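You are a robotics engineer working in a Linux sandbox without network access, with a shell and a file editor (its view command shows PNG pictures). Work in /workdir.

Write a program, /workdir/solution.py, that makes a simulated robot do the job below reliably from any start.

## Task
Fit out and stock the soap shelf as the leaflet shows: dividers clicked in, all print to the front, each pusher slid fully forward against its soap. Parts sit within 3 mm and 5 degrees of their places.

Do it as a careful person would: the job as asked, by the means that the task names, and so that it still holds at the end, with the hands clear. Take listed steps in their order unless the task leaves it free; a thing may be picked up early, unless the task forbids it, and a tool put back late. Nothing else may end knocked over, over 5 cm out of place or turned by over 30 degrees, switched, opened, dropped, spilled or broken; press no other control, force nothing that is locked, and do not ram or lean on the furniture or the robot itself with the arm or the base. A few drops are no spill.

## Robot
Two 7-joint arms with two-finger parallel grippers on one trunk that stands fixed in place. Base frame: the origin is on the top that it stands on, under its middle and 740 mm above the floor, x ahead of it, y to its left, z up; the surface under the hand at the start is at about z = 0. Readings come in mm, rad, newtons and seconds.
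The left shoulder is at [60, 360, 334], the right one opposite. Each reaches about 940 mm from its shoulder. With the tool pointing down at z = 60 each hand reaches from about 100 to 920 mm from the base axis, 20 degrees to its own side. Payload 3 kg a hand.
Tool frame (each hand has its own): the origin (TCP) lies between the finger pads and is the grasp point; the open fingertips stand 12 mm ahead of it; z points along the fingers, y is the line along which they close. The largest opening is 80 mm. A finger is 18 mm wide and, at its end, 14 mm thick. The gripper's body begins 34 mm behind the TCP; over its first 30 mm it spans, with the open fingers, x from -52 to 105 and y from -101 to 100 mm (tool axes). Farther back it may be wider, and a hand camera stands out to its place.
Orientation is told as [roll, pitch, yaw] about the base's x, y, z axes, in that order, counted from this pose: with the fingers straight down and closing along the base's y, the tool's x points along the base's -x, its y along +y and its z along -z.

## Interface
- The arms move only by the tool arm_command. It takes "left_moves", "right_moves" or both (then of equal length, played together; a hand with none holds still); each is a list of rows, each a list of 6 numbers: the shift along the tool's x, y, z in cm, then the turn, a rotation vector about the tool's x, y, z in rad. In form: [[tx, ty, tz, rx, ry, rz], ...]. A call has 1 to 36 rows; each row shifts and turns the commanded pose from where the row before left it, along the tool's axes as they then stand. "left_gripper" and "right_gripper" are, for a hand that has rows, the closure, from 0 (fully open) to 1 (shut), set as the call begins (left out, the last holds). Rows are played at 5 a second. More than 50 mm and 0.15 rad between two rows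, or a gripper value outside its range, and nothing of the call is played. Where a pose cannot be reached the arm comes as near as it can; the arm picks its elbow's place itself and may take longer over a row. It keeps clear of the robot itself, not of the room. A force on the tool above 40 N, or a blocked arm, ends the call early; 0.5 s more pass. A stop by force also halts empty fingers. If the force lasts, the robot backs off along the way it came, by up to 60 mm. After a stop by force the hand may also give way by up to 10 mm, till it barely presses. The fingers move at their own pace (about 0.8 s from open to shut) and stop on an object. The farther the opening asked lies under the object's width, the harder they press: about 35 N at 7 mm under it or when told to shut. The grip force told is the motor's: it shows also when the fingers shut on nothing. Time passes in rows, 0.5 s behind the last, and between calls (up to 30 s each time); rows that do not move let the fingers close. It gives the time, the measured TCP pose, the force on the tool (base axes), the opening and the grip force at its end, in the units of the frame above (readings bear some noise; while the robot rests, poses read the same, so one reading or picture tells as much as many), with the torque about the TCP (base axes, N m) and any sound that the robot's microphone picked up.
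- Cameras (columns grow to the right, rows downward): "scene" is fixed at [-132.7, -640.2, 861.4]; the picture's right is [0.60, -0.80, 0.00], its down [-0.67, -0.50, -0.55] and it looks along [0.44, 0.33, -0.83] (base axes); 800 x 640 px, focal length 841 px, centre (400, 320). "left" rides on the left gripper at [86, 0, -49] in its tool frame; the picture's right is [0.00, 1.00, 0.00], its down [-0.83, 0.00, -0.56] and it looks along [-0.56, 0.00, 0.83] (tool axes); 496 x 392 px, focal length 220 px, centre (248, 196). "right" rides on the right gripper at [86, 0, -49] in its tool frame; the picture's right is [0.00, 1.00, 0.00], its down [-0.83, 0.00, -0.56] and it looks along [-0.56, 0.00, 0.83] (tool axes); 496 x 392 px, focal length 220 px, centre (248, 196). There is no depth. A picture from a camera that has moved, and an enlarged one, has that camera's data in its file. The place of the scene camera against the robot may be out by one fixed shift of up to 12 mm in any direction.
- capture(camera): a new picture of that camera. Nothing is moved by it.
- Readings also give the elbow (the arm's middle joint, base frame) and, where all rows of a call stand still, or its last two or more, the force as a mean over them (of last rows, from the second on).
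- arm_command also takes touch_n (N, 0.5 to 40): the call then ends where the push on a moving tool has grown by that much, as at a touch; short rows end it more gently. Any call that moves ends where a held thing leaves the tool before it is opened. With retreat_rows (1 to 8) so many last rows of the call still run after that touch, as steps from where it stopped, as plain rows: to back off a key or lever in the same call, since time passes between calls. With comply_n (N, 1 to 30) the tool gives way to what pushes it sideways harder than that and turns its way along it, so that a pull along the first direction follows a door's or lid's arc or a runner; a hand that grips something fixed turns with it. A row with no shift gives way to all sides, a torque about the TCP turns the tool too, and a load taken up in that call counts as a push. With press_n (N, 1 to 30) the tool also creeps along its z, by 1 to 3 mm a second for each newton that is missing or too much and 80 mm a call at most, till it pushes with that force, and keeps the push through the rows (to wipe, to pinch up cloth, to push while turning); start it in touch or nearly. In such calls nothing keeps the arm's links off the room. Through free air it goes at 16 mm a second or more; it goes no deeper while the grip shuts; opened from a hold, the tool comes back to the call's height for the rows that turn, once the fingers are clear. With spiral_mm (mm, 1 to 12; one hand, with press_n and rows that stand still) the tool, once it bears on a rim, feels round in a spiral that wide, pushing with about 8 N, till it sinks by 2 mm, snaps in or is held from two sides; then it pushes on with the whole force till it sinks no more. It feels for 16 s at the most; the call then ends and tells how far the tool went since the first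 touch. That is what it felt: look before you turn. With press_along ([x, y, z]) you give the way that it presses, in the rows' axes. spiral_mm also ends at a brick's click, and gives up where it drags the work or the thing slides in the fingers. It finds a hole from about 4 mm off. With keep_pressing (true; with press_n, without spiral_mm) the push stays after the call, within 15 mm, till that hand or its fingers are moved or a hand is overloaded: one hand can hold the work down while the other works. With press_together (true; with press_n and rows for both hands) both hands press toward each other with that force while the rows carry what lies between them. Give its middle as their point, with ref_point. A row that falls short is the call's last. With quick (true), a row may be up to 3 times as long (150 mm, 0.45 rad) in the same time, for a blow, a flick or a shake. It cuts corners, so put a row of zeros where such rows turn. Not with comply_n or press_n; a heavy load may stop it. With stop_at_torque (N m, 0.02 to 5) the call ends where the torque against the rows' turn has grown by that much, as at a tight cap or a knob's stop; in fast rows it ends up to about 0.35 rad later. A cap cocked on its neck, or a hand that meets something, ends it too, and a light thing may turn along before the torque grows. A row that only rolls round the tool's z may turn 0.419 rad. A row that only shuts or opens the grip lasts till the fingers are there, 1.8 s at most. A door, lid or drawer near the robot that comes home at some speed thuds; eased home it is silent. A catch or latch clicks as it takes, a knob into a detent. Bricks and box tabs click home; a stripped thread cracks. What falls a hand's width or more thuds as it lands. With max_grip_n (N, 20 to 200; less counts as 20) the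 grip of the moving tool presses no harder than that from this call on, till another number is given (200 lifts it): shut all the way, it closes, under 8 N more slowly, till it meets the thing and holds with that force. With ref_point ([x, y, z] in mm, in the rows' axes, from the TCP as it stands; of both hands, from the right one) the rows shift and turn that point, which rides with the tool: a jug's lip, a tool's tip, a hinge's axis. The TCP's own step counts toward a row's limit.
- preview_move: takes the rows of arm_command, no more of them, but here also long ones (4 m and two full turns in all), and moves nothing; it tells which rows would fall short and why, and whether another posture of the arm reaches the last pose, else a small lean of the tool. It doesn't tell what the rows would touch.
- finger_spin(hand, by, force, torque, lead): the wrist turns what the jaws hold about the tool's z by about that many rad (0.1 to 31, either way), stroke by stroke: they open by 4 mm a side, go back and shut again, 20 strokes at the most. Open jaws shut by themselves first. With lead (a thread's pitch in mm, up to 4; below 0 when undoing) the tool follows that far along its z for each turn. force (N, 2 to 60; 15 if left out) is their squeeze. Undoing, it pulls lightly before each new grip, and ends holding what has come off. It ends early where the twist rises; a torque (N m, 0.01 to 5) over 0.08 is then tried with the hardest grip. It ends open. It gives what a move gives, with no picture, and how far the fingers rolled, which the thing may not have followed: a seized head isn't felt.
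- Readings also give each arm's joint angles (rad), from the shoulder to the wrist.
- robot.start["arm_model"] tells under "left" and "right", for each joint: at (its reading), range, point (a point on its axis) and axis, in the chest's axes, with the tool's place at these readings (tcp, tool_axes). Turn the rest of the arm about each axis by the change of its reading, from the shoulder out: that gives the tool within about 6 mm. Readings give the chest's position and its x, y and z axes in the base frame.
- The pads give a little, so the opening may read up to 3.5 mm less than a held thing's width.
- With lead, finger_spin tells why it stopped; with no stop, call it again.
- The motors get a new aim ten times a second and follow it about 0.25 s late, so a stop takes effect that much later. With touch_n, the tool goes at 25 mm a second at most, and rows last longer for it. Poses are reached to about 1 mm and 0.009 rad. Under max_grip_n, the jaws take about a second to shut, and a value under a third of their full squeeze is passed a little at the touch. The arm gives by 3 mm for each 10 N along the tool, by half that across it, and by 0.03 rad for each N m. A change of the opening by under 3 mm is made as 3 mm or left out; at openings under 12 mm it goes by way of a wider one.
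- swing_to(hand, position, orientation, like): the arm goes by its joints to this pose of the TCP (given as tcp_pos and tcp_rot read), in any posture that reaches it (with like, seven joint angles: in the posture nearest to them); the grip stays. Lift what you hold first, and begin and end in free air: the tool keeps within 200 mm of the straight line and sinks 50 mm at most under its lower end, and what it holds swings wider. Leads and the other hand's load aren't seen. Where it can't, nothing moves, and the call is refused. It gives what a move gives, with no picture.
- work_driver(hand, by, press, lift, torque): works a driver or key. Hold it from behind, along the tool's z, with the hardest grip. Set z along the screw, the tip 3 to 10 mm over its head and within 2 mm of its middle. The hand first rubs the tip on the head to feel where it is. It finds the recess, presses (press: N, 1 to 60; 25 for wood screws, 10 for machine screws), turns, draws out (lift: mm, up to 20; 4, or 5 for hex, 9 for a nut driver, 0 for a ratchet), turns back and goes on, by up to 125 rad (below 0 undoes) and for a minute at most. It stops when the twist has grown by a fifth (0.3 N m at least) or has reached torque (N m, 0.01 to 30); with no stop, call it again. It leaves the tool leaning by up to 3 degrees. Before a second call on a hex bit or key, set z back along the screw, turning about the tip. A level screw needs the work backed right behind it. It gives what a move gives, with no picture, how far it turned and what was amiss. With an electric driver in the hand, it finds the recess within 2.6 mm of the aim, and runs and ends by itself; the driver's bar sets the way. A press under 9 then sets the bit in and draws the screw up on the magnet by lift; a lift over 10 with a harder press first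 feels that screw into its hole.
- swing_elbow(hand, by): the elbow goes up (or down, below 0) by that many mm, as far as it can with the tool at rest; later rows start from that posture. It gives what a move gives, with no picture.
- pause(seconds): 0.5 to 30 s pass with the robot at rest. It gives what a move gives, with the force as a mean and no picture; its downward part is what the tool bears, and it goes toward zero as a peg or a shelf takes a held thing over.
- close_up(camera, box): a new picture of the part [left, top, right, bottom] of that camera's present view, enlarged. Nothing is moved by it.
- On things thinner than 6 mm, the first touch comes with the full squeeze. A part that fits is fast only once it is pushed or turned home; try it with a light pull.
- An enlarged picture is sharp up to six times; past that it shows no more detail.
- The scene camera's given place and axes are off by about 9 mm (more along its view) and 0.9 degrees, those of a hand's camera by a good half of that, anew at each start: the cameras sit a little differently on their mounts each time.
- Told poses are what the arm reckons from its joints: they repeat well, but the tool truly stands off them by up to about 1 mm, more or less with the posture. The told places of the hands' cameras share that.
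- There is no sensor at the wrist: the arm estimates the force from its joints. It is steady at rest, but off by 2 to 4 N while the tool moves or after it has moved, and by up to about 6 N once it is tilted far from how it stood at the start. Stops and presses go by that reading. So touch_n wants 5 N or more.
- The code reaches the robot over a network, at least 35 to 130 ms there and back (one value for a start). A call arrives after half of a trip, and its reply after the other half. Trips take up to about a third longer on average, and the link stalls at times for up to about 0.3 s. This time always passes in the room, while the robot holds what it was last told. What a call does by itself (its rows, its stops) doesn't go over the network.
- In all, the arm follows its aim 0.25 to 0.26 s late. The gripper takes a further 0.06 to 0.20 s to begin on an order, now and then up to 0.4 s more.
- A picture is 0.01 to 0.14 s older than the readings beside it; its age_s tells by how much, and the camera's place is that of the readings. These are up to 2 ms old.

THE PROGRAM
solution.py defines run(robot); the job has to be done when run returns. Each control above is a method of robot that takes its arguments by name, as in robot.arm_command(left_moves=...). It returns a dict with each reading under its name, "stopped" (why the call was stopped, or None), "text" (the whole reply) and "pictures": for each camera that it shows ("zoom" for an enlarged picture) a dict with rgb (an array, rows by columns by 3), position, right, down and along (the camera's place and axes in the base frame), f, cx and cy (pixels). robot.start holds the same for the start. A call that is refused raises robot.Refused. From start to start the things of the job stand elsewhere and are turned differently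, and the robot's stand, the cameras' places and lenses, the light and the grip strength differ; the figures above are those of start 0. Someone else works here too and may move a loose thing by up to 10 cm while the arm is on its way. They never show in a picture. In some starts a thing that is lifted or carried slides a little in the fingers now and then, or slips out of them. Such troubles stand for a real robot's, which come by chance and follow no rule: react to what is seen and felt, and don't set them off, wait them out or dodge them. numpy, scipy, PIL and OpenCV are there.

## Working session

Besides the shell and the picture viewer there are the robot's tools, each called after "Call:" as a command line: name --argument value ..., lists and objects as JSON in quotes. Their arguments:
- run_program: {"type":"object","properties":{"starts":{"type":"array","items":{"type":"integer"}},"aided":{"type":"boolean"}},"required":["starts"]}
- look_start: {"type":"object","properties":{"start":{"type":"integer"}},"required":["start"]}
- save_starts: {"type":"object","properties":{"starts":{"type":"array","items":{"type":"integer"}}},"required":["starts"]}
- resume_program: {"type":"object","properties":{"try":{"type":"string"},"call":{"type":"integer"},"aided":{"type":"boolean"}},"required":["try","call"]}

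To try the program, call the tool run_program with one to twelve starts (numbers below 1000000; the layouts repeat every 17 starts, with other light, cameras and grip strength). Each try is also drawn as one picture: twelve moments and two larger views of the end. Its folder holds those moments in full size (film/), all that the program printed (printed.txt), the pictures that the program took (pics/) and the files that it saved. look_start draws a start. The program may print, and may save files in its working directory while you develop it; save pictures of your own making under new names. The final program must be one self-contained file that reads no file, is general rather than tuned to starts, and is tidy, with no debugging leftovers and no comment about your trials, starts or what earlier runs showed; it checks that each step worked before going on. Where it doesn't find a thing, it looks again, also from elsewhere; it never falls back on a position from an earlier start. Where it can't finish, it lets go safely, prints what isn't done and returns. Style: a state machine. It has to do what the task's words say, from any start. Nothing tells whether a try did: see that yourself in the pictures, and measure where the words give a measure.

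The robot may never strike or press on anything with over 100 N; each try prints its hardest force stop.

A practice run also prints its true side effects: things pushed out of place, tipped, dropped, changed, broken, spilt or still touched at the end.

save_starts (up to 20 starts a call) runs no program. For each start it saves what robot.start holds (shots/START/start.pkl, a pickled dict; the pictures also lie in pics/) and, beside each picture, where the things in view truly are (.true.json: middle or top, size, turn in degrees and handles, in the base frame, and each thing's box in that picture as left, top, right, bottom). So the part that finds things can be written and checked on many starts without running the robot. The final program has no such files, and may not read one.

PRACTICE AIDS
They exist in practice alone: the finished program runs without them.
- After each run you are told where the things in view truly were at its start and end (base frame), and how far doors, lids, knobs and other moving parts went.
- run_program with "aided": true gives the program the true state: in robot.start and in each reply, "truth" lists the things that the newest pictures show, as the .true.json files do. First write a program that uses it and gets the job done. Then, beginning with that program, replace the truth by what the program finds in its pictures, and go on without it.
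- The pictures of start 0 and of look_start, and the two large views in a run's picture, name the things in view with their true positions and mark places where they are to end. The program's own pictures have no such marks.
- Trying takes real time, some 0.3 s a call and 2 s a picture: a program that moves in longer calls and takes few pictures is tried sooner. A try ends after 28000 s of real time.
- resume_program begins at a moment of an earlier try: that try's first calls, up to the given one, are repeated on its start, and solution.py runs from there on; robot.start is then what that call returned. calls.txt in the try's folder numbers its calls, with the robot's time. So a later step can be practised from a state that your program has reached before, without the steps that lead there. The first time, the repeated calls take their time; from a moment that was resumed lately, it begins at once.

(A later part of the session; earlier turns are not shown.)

View /workdir/v/a.png

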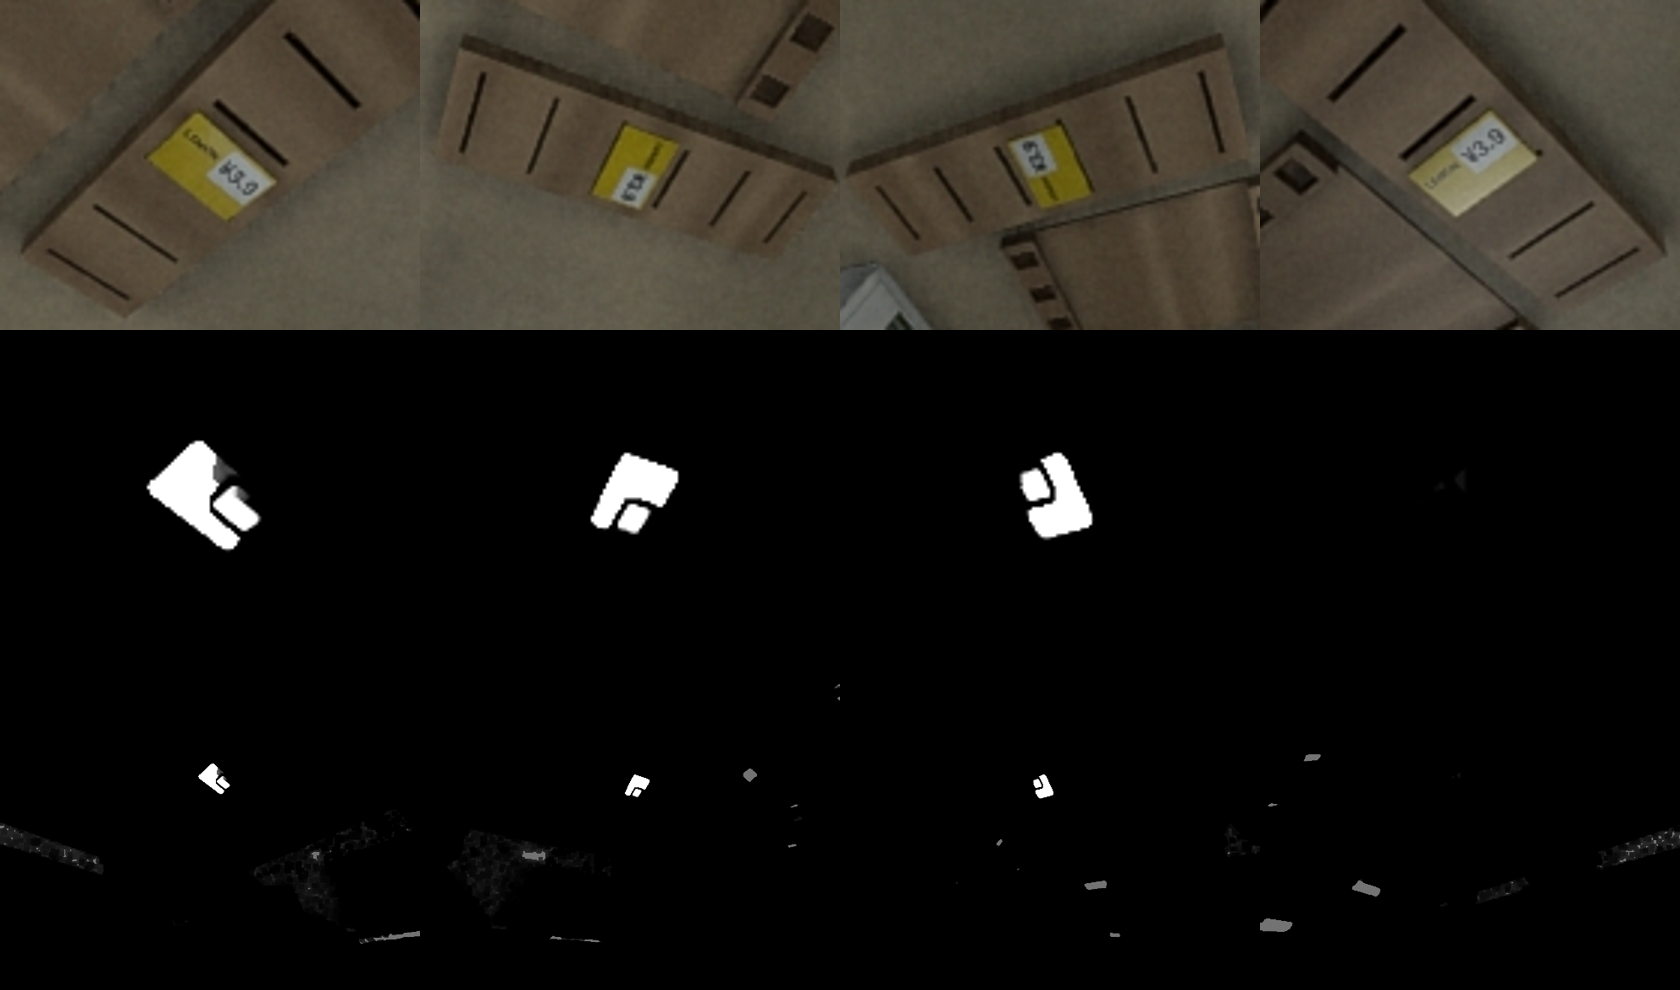

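```bash
cd /workdir/dev; cat t83.py | head -40; n=$(grep -a -n '^== inspect' ../runs/055_start325/log.txt | head -1| cut -d: -f1); sed -n "$n,\$p" ../runs/055_start325/log.txt | grep -a 'LEAN.*ocean\|nudged\|^== [gs]\|TROUBLE' | cut -c1-150 | head -40; grep -a -A22 'plan ocean ticket' ../runs/055_start325/log.txt | tail -3 >/dev/null; n=$(grep -a -n 'touched ocean ticket' ../runs/055_start325/log.txt | head -1| cut -d: -f1); sed -n "$((n-9)),$((n+12))p" ../runs/055_start325/log.txt | cut -c1-170
```

```text
from off import *
import re
part_no=int(sys.argv[1]); only=sys.argv[2:] ; out=[]
k=0
for d in sorted(glob.glob('/workdir/runs/03[5-9]*')+glob.glob('/workdir/runs/0[4-9]*')):
    if not os.path.exists(d+'/log.txt'): continue
    log=open(d+'/log.txt',errors='ignore').read()
    for m in re.finditer(r'== search  call (\d+).*?(?=\n== |\Z)',log,re.S):
        n=int(m.group(1)); f=re.findall(r'found ([a-z ]+) \(array\(\[([^\]]*)\]',m.group(0))
        rounds=[r for r in sorted(glob.glob(d+'/v_round*.pkl')) if int(r[-8:-4])>n]
        if not rounds or not glob.glob(d+'/s%04d_search.pkl'%n): continue
        k+=1
        if k%2!=part_no: continue
        try: job=job_at(d,'%04d_search'%n)
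        except Exception as e: continue
        part=job.scene.lost()[0]
        if only and not any(o in part.name for o in only): continue
        f=[x for x in f if x[0]==part.name]
        want=np.array([float(x) for x in f[-1][1].split(',')]) if f else None
        vs=[unpack(v) for v in pickle.load(open(rounds[0],'rb'))['views']]
        if not vs: continue
        at=apply(part.last_seen[0],part.shape.middle)
        pose=Hunt(vs,part,job.scene.things(part)).run(at,230,part.last_seen)
        res='none' if pose is None else 'n/a' if want is None else '%.0f'%min(np.linalg.norm((pose@fl)[:3,3]-want) for fl in part.shape.flips(X,Y,Z))
        print(os.path.basename(d),n,part.name.replace(' ','_'),res,flush=True)
== gauge  call 841 t=1303 real=1033
   LEAN ocean ticket -4.6 mm true 8
== straighten  call 858 t=1326 real=1045
   nudged ocean ticket -1.0 [ 223.5 -215.3   51.9] [ 0.01  3.04 -0.  ]
== gauge  call 872 t=1355 real=1058
   LEAN ocean ticket 2.9 mm true 7
== straighten  call 885 t=1369 real=1066
   nudged ocean ticket 1.0 [ 241.3 -215.9   53. ] [ 3.14 -0.02  0.16]
== gauge  call 896 t=1392 real=1077
   LEAN ocean ticket 2.8 mm true 6
== straighten  call 906 t=1399 real=1083
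   nudged ocean ticket 1.0 [ 240.9 -215.    53.8] [ 3.14 -0.03  0.16]
== gauge  call 917 t=1422 real=1093
   LEAN ocean ticket -2.2 mm true 3
== straighten  call 927 t=1430 real=1098
   nudged ocean ticket -1.0 [ 222.4 -215.4   50.8] [ 0.03  3.04 -0.  ]
== gauge  call 942 t=1460 real=1111
   LEAN ocean ticket 2.6 mm true 6
== straighten  call 955 t=1474 real=1118
   nudged ocean ticket 1.0 [ 241.6 -215.4   53.7] [ 3.14 -0.03  0.16]
== gauge  call 965 t=1496 real=1128
   LEAN ocean ticket 2.2 mm true 6
== straighten  call 975 t=1503 real=1134
   nudged ocean ticket 1.0 [ 240.4 -215.6   52.9] [ 3.14 -0.03  0.16]
== gauge  call 985 t=1525 real=1143
   LEAN ocean ticket -2.8 mm true 4
== straighten  call 995 t=1532 real=1148
   nudged ocean ticket -1.0 [ 221.2 -215.5   50.7] [ 0.03  3.04 -0.  ]
== gauge  call 1008 t=1559 real=1160
   LEAN ocean ticket -2.8 mm true 4
== straighten  call 1021 t=1573 real=1166
   nudged ocean ticket -1.0 [ 223.1 -215.4   50.9] [ 0.03  3.04 -0.  ]
== gauge  call 1034 t=1600 real=1177
   LEAN ocean ticket 2.2 mm true 5
== straighten  call 1047 t=1614 real=1184
== gauge  call 1059 t=1642 real=1194
   LEAN ocean ticket 2.6 mm true 6
== straighten  call 1070 t=1651 real=1201
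   fit 127 held ocean ticket sup 1.00 n 219 d [ 0.25 -0.1   0.11] [ 2.9 11.3  1. ]
    glide r [ 232.5 -216.2   69.1] err [-0.4  0.2 -0.7] [-1. -1. -3.] F [1. 1. 2.] w 51.3 {'touch_n': 9} 
   fit 128 shelf sup 0.95 n 553 d [-0.3   0.44 -0.09] [-1.7 -0.5  6.4]
   TRUE ocean ticket d [-0.3  0.7 -1.8] tilt 0 believed 0.1 
   fit 129 held ocean ticket sup 1.00 n 209 d [0.03 0.08 0.22] [-0.8 10.3 -4.3]
    glide r [ 232.3 -215.9   64.1] err [-0.3  0.   0.7] [ 2. -0.  7.] F [2. 2. 3.] w 51.3 {'touch_n': 10} 
    glide r [ 232.3 -215.9   62.1] err [-0.3  0.  -0.2] [ 1. -0. -2.] F [3. 1. 3.] w 51.3 {'touch_n': 10} 
    glide r [ 232.3 -215.9   60.6] err [-0.1 -0.2  0.4] [ 1. -0. -2.] F [3. 2. 4.] w 51.3 {'touch_n': 10} 
    glide r [ 232.2 -216.1   42.1] err [ 0.3 -0.5  7.6] [0. 0. 0.] F [2. 1. 3.] w 51.3 {'touch_n': 7} stopped in row 8 (right hand): TOUCH
   touched ocean ticket (0, 0) [ 0.2  -0.63  1.62] 11.0
    glide r [ 232.5 -216.6   45.1] err [-0.1 -0.1  4.6] [0. 0. 0.] F [1. 1. 3.] w 51.3 {'touch_n': 10} stopped in row 3 (right hand): TOUCH
   seated [ 0.1  -0.73  1.62] stopped in row 3 (right hand): the force
== release  call 715 t=1104 real=891
    glide r [ 232.4 -216.6   79.7] err [ 0.3  0.3 -0.2] [0. 0. 0.] F [2. 0. 2.] w 59.4  
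    glide r [ 232.4 -216.6  100.7] err [-0.4  0.1  0.5] [0. 0. 0.] F [0. 1. 1.] w 59.4  
   fit 130 review ocean ticket sup 0.72 n 166 d [-1.45 -0.88  0.63] [ -6.4 -89.2  -2.7]
   paint 0.70
== next_step  call 719 t=1109 real=894
== choose  call 719 t=1109 real=894
  plan lemon ticket [ 304. -537.] lemon ticket cost 10.0 [('right', 'Z/y o5 l0 a0', 0, 121), ('right', 'Z/y o5 l0 a0', 6, 113)]
== approach  call 719 t=1109 real=924
    swing r [ 216. -112.  134.] [ 1.99 -0.12 -0.69  2.8   2.31 -0.24 -1.2 ] dq 0.07  
```

```bash
cd /workdir; wc -l src/*.py; cat src/45_fallen.py
```

```text
    18 src/00_head.py
   127 src/10_geometry.py
   118 src/20_chain.py
   241 src/30_shapes.py
   421 src/40_vision.py
   145 src/45_fallen.py
   311 src/50_arms.py
   320 src/60_scene.py
   324 src/65_plans.py
   111 src/68_crew.py
   599 src/70_job.py
     5 src/90_run.py
  2740 total


AGAINST = -1.2                     # the vote of a pixel that does not look like the part


def paints_of(thing):
    """The paints that a thing shows, its own first."""
    return {DIVIDER: ['white', 'slate'], STOP: ['slate', 'white'], SIGN: ['red', 'white', 'rose'],
            BOX: [thing.flavour, 'white', 'slate'], TICKET: [thing.flavour, 'white'],
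            PUSHER: ['orange', 'red'], RACK: [], HOLDER: [], STAND: []
            }.get(thing.shape, ['white', 'slate'])


def likeness(view, part):
    """A picture of how much each pixel looks like a part's paint, or like the pale print on it."""
    paint = view.cue(paints_of(part)[0])
    if part.shape not in PRINTS:
        return paint
    return np.maximum(paint, view.cue('pale') * cv2.dilate(paint, np.ones((15, 15), np.uint8)))


class Hunt:
    """The search for a part in any pose, by the patches of its paint that nothing else explains."""

    def __init__(self, views, part, things):
        self.views, self.shape = views, part.shape
        self.blocks, self.table = blocks_of(things), table_under(things)
        self.maps = [self.votes(view, part, things) for view in views]

    def votes(self, view, part, things):
        """Pictures of the known things' depth, and of what speaks for (+1) or against the part."""
        paint, owners = paints_of(part)[0], [t for t in things for _ in t.shape.blocks]
        depth, number = view.render(self.blocks + view.hands)
        hands = len(view.hands)
        alike = [paint in paints_of(t) for t in owners] + [True] * hands + [False]
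        printed = [(t.shape in (LEAFLET, ARM_BASE) and part.shape is not SIGN)
                   or (t.shape, t.flavour) == (BOX, paint) for t in owners]
        printed = np.array(printed + [False] * (hands + 1))
        surface = np.array([k + 1 if t.shape is SHELF else 0 for k, t in enumerate(owners)]
                           + [0] * (hands + 1))
        patches = view.patches()
        counts = np.zeros((patches.max() + 1, len(surface)))
        np.add.at(counts, (patches, surface[number]), np.array(alike)[number])
        explained = counts.max(1) > 0.75 * np.bincount(patches.ravel())
        nearest = ndimage.distance_transform_edt(patches == 0, return_indices=True)[1]
        news = np.float32(~explained[patches[tuple(nearest)]] & ~printed[number]
                          & (view.render([self.table])[1] == 0))
        own = view.cue(paint)
        if part.shape is DIVIDER:      # its sides take on the table's tone when it stands
            own = ramp(own, 0.05, 0.45)
        elif part.shape is not STOP:
            print_on_it = cv2.dilate(own * news, np.ones((15, 15), np.uint8)) * view.cue('white')
            own = np.maximum(view.cue('whole ' + paint), print_on_it)
        return cv2.erode(depth, np.ones((3, 3), np.uint8)), own * (1 - AGAINST * news) + AGAINST

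    def lookup(self, k, local, votes):
        """The votes at points in a camera's frame, and whether the points are in sight."""
        view, z = self.views[k], np.maximum(local[..., 2], 1)
        u, v = ((local[..., j] * np.float32(view.f) / z + np.float32(view.centre[j] + 0.5)) for j in (0, 1))
        inside = (u > 0) & (u < view.size[0]) & (v > 0) & (v < view.size[1])
        pixel = np.int32(v * inside) * view.size[0] + np.int32(u * inside)
        return votes.ravel()[pixel], inside & (z < self.maps[k][0].ravel()[pixel] + 3)

    def blurred(self, width, around):
        """The pictures of the votes, smoothed over so many mm at that point."""
        return [cv2.GaussianBlur(votes, (0, 0), np.clip(
                    width * view.f / np.linalg.norm(around - view.pose[:3, 3]), 0.5, 12))
                for view, (_, votes) in zip(self.views, self.maps)]

    def seeds(self, around, reach, count):
        """The points in space that most of the views speak for."""
        grid = np.mgrid[-reach:reach:7, -reach:reach:7, 2:120:9].reshape(3, -1).T + around * (1, 1, 0)
        grid = grid[Solids([self.table]).distance(grid * (1, 1, 0)) < 10]
        total, seen = np.zeros((2, len(grid)))
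        for k, votes in enumerate(self.blurred(5, around)):
            vote, sight = self.lookup(k, np.float32(apply(inverse(self.views[k].pose), grid)), votes)
            total, seen = total + vote * sight, seen + sight
        worth, found = (total + AGAINST) / (seen + 1), []
        for _ in range(count):
            best = grid[worth.argmax()]
            found.append(best)
            worth[np.linalg.norm(grid - best, axis=1) < 28] = -9
        return np.array(found)

    def worth(self, rots, middles, blurred, solids):
        """How much the votes speak for each pose, less for hiding, sinking in or floating."""
        points, normals = self.shape.skin
        points, total, shown = points - np.float32(self.shape.middle), 0, 0
        normals = normals / (len(blurred) * abs(normals).sum(0).max() / 2)
        for k, votes in enumerate(blurred):
            seat = np.float32(inverse(self.views[k].pose))
            turned, shifts = (seat[:3, :3] @ rots).swapaxes(1, 2), np.float32(apply(seat, middles))
            area = np.maximum(-times(turned, unit(shifts)) @ normals.T, 0)
            vote, sight = self.lookup(k, points @ turned + shifts[:, None], votes)
            total, shown = total + (area * vote * sight).sum(1), shown + (area * sight).sum(1)
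        outer = np.r_[points[::6], np.float32(self.shape.corners - self.shape.middle) * 0.9]
        outer = outer @ rots.swapaxes(1, 2) + middles[:, None]
        gap = np.minimum(solids.distance(outer), outer[..., 2])
        return (total - 0.3 * ramp(shown, 0.1, 0)
                - 0.03 * np.clip(-gap, 0, 3).mean(1) - 0.01 * np.maximum(gap.min(1) - 5, 0))

    def roam(self, seed, solids):
        """Poses that start in all attitudes at a seed and improve by ever smaller random steps."""
        random, size = np.random.default_rng(0), np.linalg.norm(self.shape.high - self.shape.low)
        square = Rotation.create_group('O').as_matrix()[random.integers(24, size=1600)]
        rots = np.float32(np.r_[turn(Z, random.uniform(0, 7, 1600)) @ square,
                                Rotation.from_quat(random.normal(size=(800, 4))).as_matrix()])
        middles = np.float32(seed + random.normal(0, size / 8, (2400, 3)) * (1, 1, 0.3))
        for scale in (1, 0.8, 0.6, 0.45, 0.3, 0.2, 0.15, 0.1, 0.05, 0.03):
            keep, brood = int(3 + 40 * scale), int(min(30 / scale, 100))
            blurred = self.blurred(4 * scale, seed)
            best = np.argsort(-self.worth(rots, middles, blurred, solids))[:keep]
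            noise = random.normal(0, scale, (keep * brood, 6)) * (random.random((keep * brood, 6)) < 0.5)
            noise[::brood] = 0
            turns = np.float32(Rotation.from_rotvec(noise[:, 3:] * 0.35).as_matrix())
            rots = turns @ rots[best].repeat(brood, 0)
            middles = middles[best].repeat(brood, 0) + np.float32(noise[:, :3] * size / 7)
            worth = self.worth(rots, middles, blurred, solids).reshape(keep, brood)
            best = worth.argmax(1) + brood * np.arange(keep)
            rots, middles = rots[best], middles[best]
        poses = np.tile(np.eye(4), (len(rots), 1, 1))
        poses[:, :3, :3], poses[:, :3, 3] = orthonormal(np.float64(rots)), middles
        return list(poses @ frame(*-self.shape.middle))

    def run(self, around, reach, guesses):
        """The likeliest pose near a point or at one of the guesses, or None if none is likely."""
        shape, seeds = self.shape, self.seeds(around, reach, 4)
        spots = np.array([*seeds, *(pose[:3, 3] for pose in guesses)])
        near = Solids(self.blocks).gaps(spots).min(0) < np.linalg.norm(shape.high - shape.low)
        solids = Solids([self.table] + list(itertools.compress(self.blocks, near)))
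        poses = [pose for seed in seeds for pose in self.roam(seed, solids)[:2]]
        if shape is STOP:
            poses += [pose @ frame(y=23, z=23, roll=np.pi / 2) for pose in poses[::2]]
        fits = [Fit(self.views, shape, pose, (5, 5, 5, 0.12, 0.12, 0.12), self.blocks, shape.middle)
                for pose in poses + guesses]
        poses = np.float32([fit.pose @ frame(*shape.middle) for fit in fits])
        worth = self.worth(poses[:, :3, :3], poses[:, :3, 3], self.blurred(0.3, seeds[0]), solids)
        support = np.array([fit.support for fit in fits])
        DEV.log('   hunt', [(round(float(s), 2), round(float(f), 2)) for s, f in zip(worth, support)])  # dev
        guessed = np.arange(len(fits)) >= len(fits) - len(guesses)
        worth[guessed & (worth > -0.2) & (worth < 0.1)] = 0.1
        likely = (worth > 0.02) & (support > np.interp(worth, (0, 0.15, 0.3, 1), (0.82, 0.76, 0.59, 0.45)))
        best = (worth + support + likely).argmax()
        DEV.fit('hunt', fits[best])  # dev
        return fits[best].pose if likely[best] else None
```

```bash
cd /workdir; cat src/60_scene.py
```

```text
# ------------------------------------------------------------------------ what stands where

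FACING_ROBOT = np.radians(np.arange(-60, 61, 2))
ANY_WAY = np.radians(np.arange(-90, 90, 10))
STORED_LOOKS = {DIVIDER: ('ridge', (56,)), STOP: ('dark', (22, 34, 46)),
                TICKET: ('flavour', (22, 33)), SIGN: ('red', (112, 130, 150))}
MOST_LEAN = {TICKET: 0.15, STOP: 0.09, SIGN: 0.07}      # what the play of a slot allows


class Scene:
    """All that is known of the things on the table, and how they are found in pictures."""

    def __init__(self):
        self.shelf = Thing('shelf', SHELF, None)
        self.leaflet = Thing('leaflet', LEAFLET, None)
        self.rack = Thing('rack', RACK, None)
        self.holder = Thing('holder', HOLDER, None)
        self.stand = Thing('stand', STAND, None)
        self.pushers = [Thing(f'{f} pusher', PUSHER, frame(PUSHER_HOME, y, RUNNER_Z), self.shelf, f)
                        for f, y in LANE_Y.items()]
        self.boxes = [Thing(f'{f} soap', BOX, None, None, f) for f in FLAVOURS * 2]
        self.parts = self.boxes + [Thing('sign', SIGN, frame(z=STORED_Z), self.stand)]
        self.parts += [Thing('divider', DIVIDER, frame(0, y, STORED_Z), self.rack)
                       for y in (-54, -18, 18, 54)]
        self.parts += [Thing('front stop', STOP, frame(x, 0, STORED_Z), self.holder)
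                       for x in (20, 60, 100)]
        self.parts += [Thing('ticket', TICKET, frame(x, 0, STORED_Z), self.holder)
                       for x in (-100, -60, -20)]
        self.fixtures = [Thing('post', POST, frame()), Thing('boom', BOOM, frame(z=105, pitch=-0.227)),
                         Thing('wall', Shape([(0, 50, -900, 900, 0, 900)], spacing=500), frame(WALL_X))]
        self.fixtures += [Thing('arm base', ARM_BASE, frame(60, y)) for y in (360, -360)]
        self.likeliest = None          # the spot that looked most like the thing last looked for

    def things(self, *without):
        """The things whose place is known and that no hand holds."""
        every = [self.shelf, self.leaflet, self.rack, self.holder, self.stand]
        every += self.fixtures + self.pushers + self.parts
        return [t for t in every if t not in without and t.host not in without and t.stands()]

    def contents(self, host):
        return [part for part in self.parts if part.host is host]

    def near(self, pose, *without):
        """Blocks of the things that may hide something at this pose."""
        held = [part for part in self.parts if part.held() and part not in without]
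        return blocks_of(t for t in self.things(*without) + held
                         if np.linalg.norm(t.pose[:2, 3] - pose[:2, 3]) < 350)

    def vacant(self, ground, *without):
        """The cells of the ground that other things do not take up."""
        taken = [(t.pose, t.shape.bounds + (0, 0, 0, 0, -50, 50)) for t in self.things(*without)
                 if t.host is None and t.name not in ('post', 'boom', 'leaflet')]
        if self.leaflet.stands():
            taken.append((self.leaflet.pose @ inverse(LEAFLET_SEAT), (0, 400, -210, 210, 0, 50)))
        return ground.clear_of(taken, 8)

    def best_fit(self, views, thing, shape, spots, spread, least_score, least_support=0.5):
        """Of the spots where a thing's paint is seen, the pose at which its edges fit best too."""
        self.likeliest = spots[0][1][:3, 3]
        fits = [(score, Fit(views, shape, pose, spread, self.near(pose, thing))) for score, pose in spots]
        DEV.log('   candidates', [(round(float(s), 2), round(float(f.support), 2), f.pose[:2, 3].round()) for s, f in fits])  # dev
        fits = [(score + fit.support, fit) for score, fit in fits
                if score > least_score and fit.support > least_support]
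        return max(fits, key=lambda entry: entry[0])[1].pose if fits else None

    def find_shelf(self, views, ground):
        strip = ground.column(views, 'green', [STRIP_Z]), [(-124.5, -108.5, -112, 112)]
        score, pose = ground.spots([strip], 12, FACING_ROBOT, 1, 60)[0]
        self.likeliest = pose[:3, 3]
        fits = [Fit([view], SHELF, pose, (20, 25, 9, 0.02, 0.02, 0.06),
                    blocks_of(self.pushers + self.contents(self.shelf)) if self.shelf.stands() else [])
                for view in views]
        fit = max(fits, key=lambda fit: fit.support * min(fit.visible, 400))
        DEV.log('   shelf', round(score, 2), round(fit.support, 2), fit.visible)  # dev
        if score > 0.2 and fit.support > 0.7 and fit.visible > 120:
            return on_table(fit.pose)
        return None

    def find_leaflet(self, views, ground):
        behind = (ground.xy[..., 0] > self.shelf.pose[0, 3] + 100) & (ground.xy[..., 0] < WALL_X - 110)
        foot = ground.column(views, 'whole white', [8]), [(0, 20, -210, 210)]
        spots = ground.spots([foot], 24, FACING_ROBOT[15:-15], 3, 60, behind)
        return self.best_fit(views, self.leaflet, LEAFLET, [(s, pose @ LEAFLET_SEAT) for s, pose in spots],
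                             (10, 35, 4, 0, 0.02, 0.04), 0.3, 0.25)

    def find_holder(self, holder, views, ground):
        """The rack, the holder or the stand, by the parts that are still in it."""
        contents, footprints = self.contents(holder), []
        for shape, (cue, heights) in STORED_LOOKS.items():
            top = np.add(max(shape.blocks, key=lambda block: block[5])[:4], (-1, 1, -1, 1))
            tops = [top + part.seat[:2, 3].repeat(2) for part in contents if part.shape is shape]
            if tops:
                footprints.append((ground.column(views, cue, heights), tops))
        spots = ground.spots(footprints, 14, FACING_ROBOT, 3, 15, self.vacant(ground, holder))
        along = {RACK: (20, 6), HOLDER: (6, 10), STAND: (6, 25)}[holder.shape]
        return self.best_fit(views, holder, Group(contents), spots, (*along, 0, 0, 0, 0.06), 0.15)

    def find_box(self, box, views, ground):
        column = ground.column(views, 'whole ' + box.flavour, (10, 44, 80))
        spots = ground.spots([(column, [BOX.bounds[:4]])], 10, ANY_WAY, 2, 25,
                             self.vacant(ground, box))
        return self.best_fit(views, box, BOX, spots, (7, 7, 0, 0, 0, 0.3), 0.3)

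    def find(self, thing, views, ground):
        """Look for a thing that stands on the table, and note its pose if it is there."""
        if thing.shape is BOX:
            pose = self.find_box(thing, views, ground)
        elif thing in (self.rack, self.holder, self.stand):
            pose = self.find_holder(thing, views, ground)
        else:
            pose = (self.find_shelf if thing is self.shelf else self.find_leaflet)(views, ground)
        DEV.found(thing, pose)  # dev
        if pose is not None:
            thing.put(pose, None)
            if thing.shape is BOX:
                thing.flips = BOX.flips(Z)
                self.orient(thing, views)
        return pose is not None

    def orient(self, part, views):
        """Of the poses that look alike in outline, keep those that the print allows."""
        if len(part.flips) > 1:
            blocks = self.near(part.pose, part)
            scores = np.array([read_print(views, part, part.pose @ flip, blocks)
                               for flip in part.flips])
            order = np.argsort(-np.nan_to_num(scores, nan=0.3), kind='stable')
            if scores[order[0]] > 0.45 and not scores[order[1]] > scores[order[0]] - 0.18:
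                order = order[:1]
            elif np.isnan(scores).any():
                order = [k for k in order if not scores[k] < 0.3]
            DEV.log('   orient', part.name, scores, order)  # dev
            first = part.flips[order[0]]
            part.seat = part.seat @ first
            part.flips = [inverse(first) @ part.flips[k] for k in order]

    def lose(self, part, *also_at):
        part.last_seen = [part.pose, *also_at]
        part.seat = part.host = None

    def lost(self):
        return [part for part in self.parts if part.seat is None]

    def hunt(self, part, views, around, reach):
        """Look for a part in any attitude, and note its pose if it is there."""
        pose = Hunt(views, part, self.things(part)).run(around, reach, part.last_seen)
        if pose is None:
            return False
        pose = part.shape.levelled(pose)
        part.put(pose, None)
        flips = part.shape.flips(*((Z,) if part.shape in (DIVIDER, SIGN) else (X, Y, Z)))
        flips.sort(key=lambda flip: -np.trace((pose @ flip)[:3, :3].T @ part.last_seen[-1][:3, :3]))
        part.seat = pose @ flips[0]
        part.flips = [inverse(flips[0]) @ flip for flip in flips[:4 if part.shape in PRINTS else 1]]
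        self.orient(part, views)
        DEV.found(part, part.pose)  # dev
        return True

    def sight(self, host, views, spread):
        """Correct the pose of the shelf or of a holder, and give it as seen; None if it isn't there.

        A shelf whose own edges are hidden is known by its dividers, or else taken to be unmoved.
        """
        contents, blocks = self.contents(host), self.near(host.pose, host)
        if host is self.shelf:
            blocks += blocks_of(self.pushers + contents)
            dividers = [part for part in contents if part.shape is DIVIDER]
            fit = steady_fit(views, SHELF, host.pose, spread, blocks)
            if fit.visible < 150 and dividers:
                fit = steady_fit(views, Group(dividers), host.pose, spread, blocks + blocks_of([host]))
            if fit.visible < 100:
                DEV.log('   shelf hidden')  # dev
                return host.pose
        elif host is self.stand:
            fit = Fit(views, STAND, host.pose, spread, blocks + blocks_of(contents))
        else:
            fit = Fit(views, Group(contents), host.pose, spread, blocks + blocks_of([host]))
        DEV.fit(host.name, fit)  # dev
        if fit.support < 0.6:
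            return None
        seen = on_table(fit.pose)
        shift = abs(apply(seen, host.shape.corners) - host.corners(0)).max()
        host.seat = between(host.seat, seen, 0.3) if host is self.shelf and shift < 6 else seen
        return fit.pose

    def pose_of(self, part, views, shift, turn_by):
        """The pose near the known one at which a resting part is seen; None if it isn't there."""
        if part.host is self.stand:    # edge-on from above, the sign is better known by its stand
            return None if self.sight(self.stand, views, (shift, shift, 1, 0, 0, turn_by)) is None else part.pose
        vertical = abs(part.pose[2, :3])
        spread = np.r_[shift + (1.5 - shift) * vertical, 0.03 + (turn_by - 0.03) * vertical]
        fit = Fit(views, part.shape, part.pose, spread, self.near(part.pose, part), part.shape.middle)
        DEV.fit('resting ' + part.name, fit)  # dev
        return part.shape.levelled(fit.pose) if fit.support > 0.5 else None

    def sight_part(self, part, views, shift, turn_by):
        """Correct the pose of a part that rests by itself, and tell whether it is there."""
        pose = self.pose_of(part, views, shift, turn_by)
        if pose is not None:
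            part.put(pose, None)
            self.orient(part, views)
        return pose is not None

    def pose_in_air(self, part, guess, views, shift):
        """The pose of a held part as the other hand's camera sees it."""
        fit = Fit(views, part.shape, guess, np.repeat((shift, shift / 50), 3),
                  self.near(guess, part), part.shape.middle)
        DEV.fit('offered ' + part.name, fit)  # dev
        if fit.support < 0.5:
            raise Trouble(f'the {part.name} is not seen in the hand')
        return fit.pose

    def sight_load(self, part, views, first=False):
        """Correct the seat of a part that may have slid between the fingers; False if it is in doubt.

        Seen edge-on, a divider tells less and a plain plate nothing; nor does a much hidden part.
        """
        closing, flat_side = abs(part.seat[1, :3]), part.pose[:3, np.argmin(part.shape.high)]
        plain = part.shape is BOX or any(abs(unit(view.pose[:3, 3] - part.middle()) @ flat_side) > 0.3
                                         for view in views)
        others, points = self.near(part.pose, part), apply(part.pose, part.shape.points)
        in_sight, in_view = (sum(view.sees(points, blocks)[1].sum() for view in views)
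                             for blocks in (others, []))
        if in_sight < 0.7 * in_view or not (plain or part.shape is DIVIDER):
            return True

        def fit(shift, tilt, sunk=0.0, swung=0.0):
            return Fit(views, part.shape, part.host.pose @ frame(z=sunk, pitch=swung) @ part.seat,
                       np.r_[0.7 + shift * (1 - closing), 0.015 + tilt * closing],
                       others, inverse(part.seat)[:3, 3])

        still, slid = fit(1.5, 0), fit(12, 0.3)
        if max(still.support, slid.support) < 0.75:
            swings = np.linspace(-2.2, 2.2, 12) if part.host.grip.edgewise and still.support < 0.55 else ()
            slid = max([slid, fit(26, 0.55), fit(6, 0.15, 10), fit(6, 0.15, 18)]
                       + [fit(14, 0.3, 0, swung) for swung in swings], key=lambda fit: fit.support)
        DEV.held(part)  # dev
        DEV.fit('held ' + part.name, still)  # dev
        if slid.support > still.support + 0.05 or still.support < 0.6: DEV.fit('wide ' + part.name, slid)  # dev
        if slid.support > max(0.75, still.support + (0.1 if plain else 0.2)):
            DEV.log('   SLID')  # dev
            part.put(slid.pose, part.host)
        elif first and plain and still.support > 0.7:
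            part.put(still.pose, part.host)
        elif plain and still.support < 0.5:
            return False
        self.orient(part, views)
        return True

    def calibrate(self, camera, views):
        """Settle a camera's seat and the shelf's pose on views of it; tell whether they were enough."""
        spread = np.array([28, 28, 28, 0.03, 0.03, 0.04])
        for share, least in ((1, 0.6), (0.3, 0.7), (0.1, 0.8), (0.1, 0.8)):
            fits = [Fit([view], SHELF, self.shelf.pose, spread * share, blocks_of(self.pushers))
                    for view in views]
            DEV.log('  supports', [round(float(f.support), 2) for f in fits])  # dev
            marks = [mark for fit in fits if fit.support > least for mark in fit.marks]
            if len(marks) < 3:
                return False
            self.shelf.seat = calibrate(camera, self.shelf.pose, marks)
        DEV.log('calibrated', step_of(inverse(camera.drawn) @ camera.mount) * (1, 1, 1, 1e3, 1e3, 1e3), step_of(self.shelf.pose))  # dev
        return True

    def gone(self, part, views):
        """Whether the pictures show the place where a part should be, but not its edges and paint."""
        others, lean = self.near(part.pose, part), MOST_LEAN.get(part.shape)
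        spread = (1.5, 2, 1.5, 0.03, lean, 0.03) if lean and part.host else (4, 4, 2, 0.06, 0.06, 0.08)
        fit = Fit(views, part.shape, part.pose, spread, others, (0, 0, 10))
        if fit.visible < 0.3 * len(part.shape.points):
            return False
        paint = np.concatenate([likeness(view, part)[view.render(part.shape.placed(fit.pose))[0]
                                                     < view.render(others + view.hands)[0]] for view in views])
        DEV.fit('review ' + part.name, fit, len(views) == 1 or fit.support < 0.5)  # dev
        DEV.log('   paint %.2f' % paint.mean())  # dev
        return fit.support + paint.sum() / (2 * len(paint) + 1) < (0.6 if part.host is self.shelf else 0.7)

    def lean_of(self, part, shelf, view):
        """How far the top of a plate stands behind the middle of its slot, by its paint from above.

        None if that is more than the slot allows.
        """
        seated = shelf @ part.seat
        others = self.near(seated, part)
        votes, depth = 2 * view.cue(paints_of(part)[0]) - 1, view.render(others + view.hands)[0]
        poses = [seated @ frame(z=10, pitch=lean) @ frame(z=-10)
                 for lean in np.linspace(-1.5, 1.5, 61) * MOST_LEAN[part.shape]]
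        pose = max(poses, key=lambda pose: votes[view.render(part.shape.placed(pose))[0] < depth].sum())
        lean = apply(inverse(seated) @ pose, part.shape.height * Z)[0]
        DEV.fit('lean ' + part.name, Fit([view], part.shape, seated, (0.5, 1.5, 0.7, 0.005, 0.2, 0.01), others, (0, 0, 10)))  # dev
        DEV.log('   LEAN', part.name, '%.1f mm' % lean, 'true', (DEV.true_of(part) or {}).get('tilt'))  # dev
        return None if pose is poses[0] or pose is poses[-1] else lean

    def review(self, views, around, reach, just_found=None):
        """Bring the things near a point up to date. Parts that have left their pose become lost."""
        def within(thing):
            return np.linalg.norm(thing.pose[:2, 3] - around[:2]) < reach

        for host in filter(within, (self.shelf, self.rack, self.holder, self.stand)):
            if host is self.shelf or self.contents(host):
                if self.sight(host, views, (10, 10, 1, 0, 0, 0.08)) is None:
                    self.find(host, views, ground_round(host.pose[:3, 3]))
        loose = [part for part in self.parts if part.stands() and part is not just_found
                 and (part.shape, part.host) != (DIVIDER, self.shelf)]
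        for part in [part for part in loose if within(part) and self.gone(part, views)]:
            self.lose(part)

    def name_tickets(self, views):
        """Give each ticket in the holder the flavour whose colour it shows."""
        tickets = [part for part in self.contents(self.holder) if part.shape is TICKET]
        face = np.mgrid[-1.6:2:3.2, -24:25:4, 16:33:4].reshape(3, -1).T
        share = np.zeros((len(tickets), len(FLAVOURS)))
        for (k, ticket), view in itertools.product(enumerate(tickets), views):
            pixels, seen = view.sees(apply(ticket.pose, face), self.near(ticket.pose))
            if seen.any():
                share[k] += [sample(view.cue(flavour), pixels)[seen].sum() for flavour in FLAVOURS]
        best = max(itertools.permutations(range(3)), key=lambda order: share[range(3), order].sum())
        DEV.log('   tickets', share.round(), best)  # dev
        for ticket, k in zip(tickets, best):
            ticket.flavour, ticket.name = FLAVOURS[k], FLAVOURS[k] + ' ticket'
```

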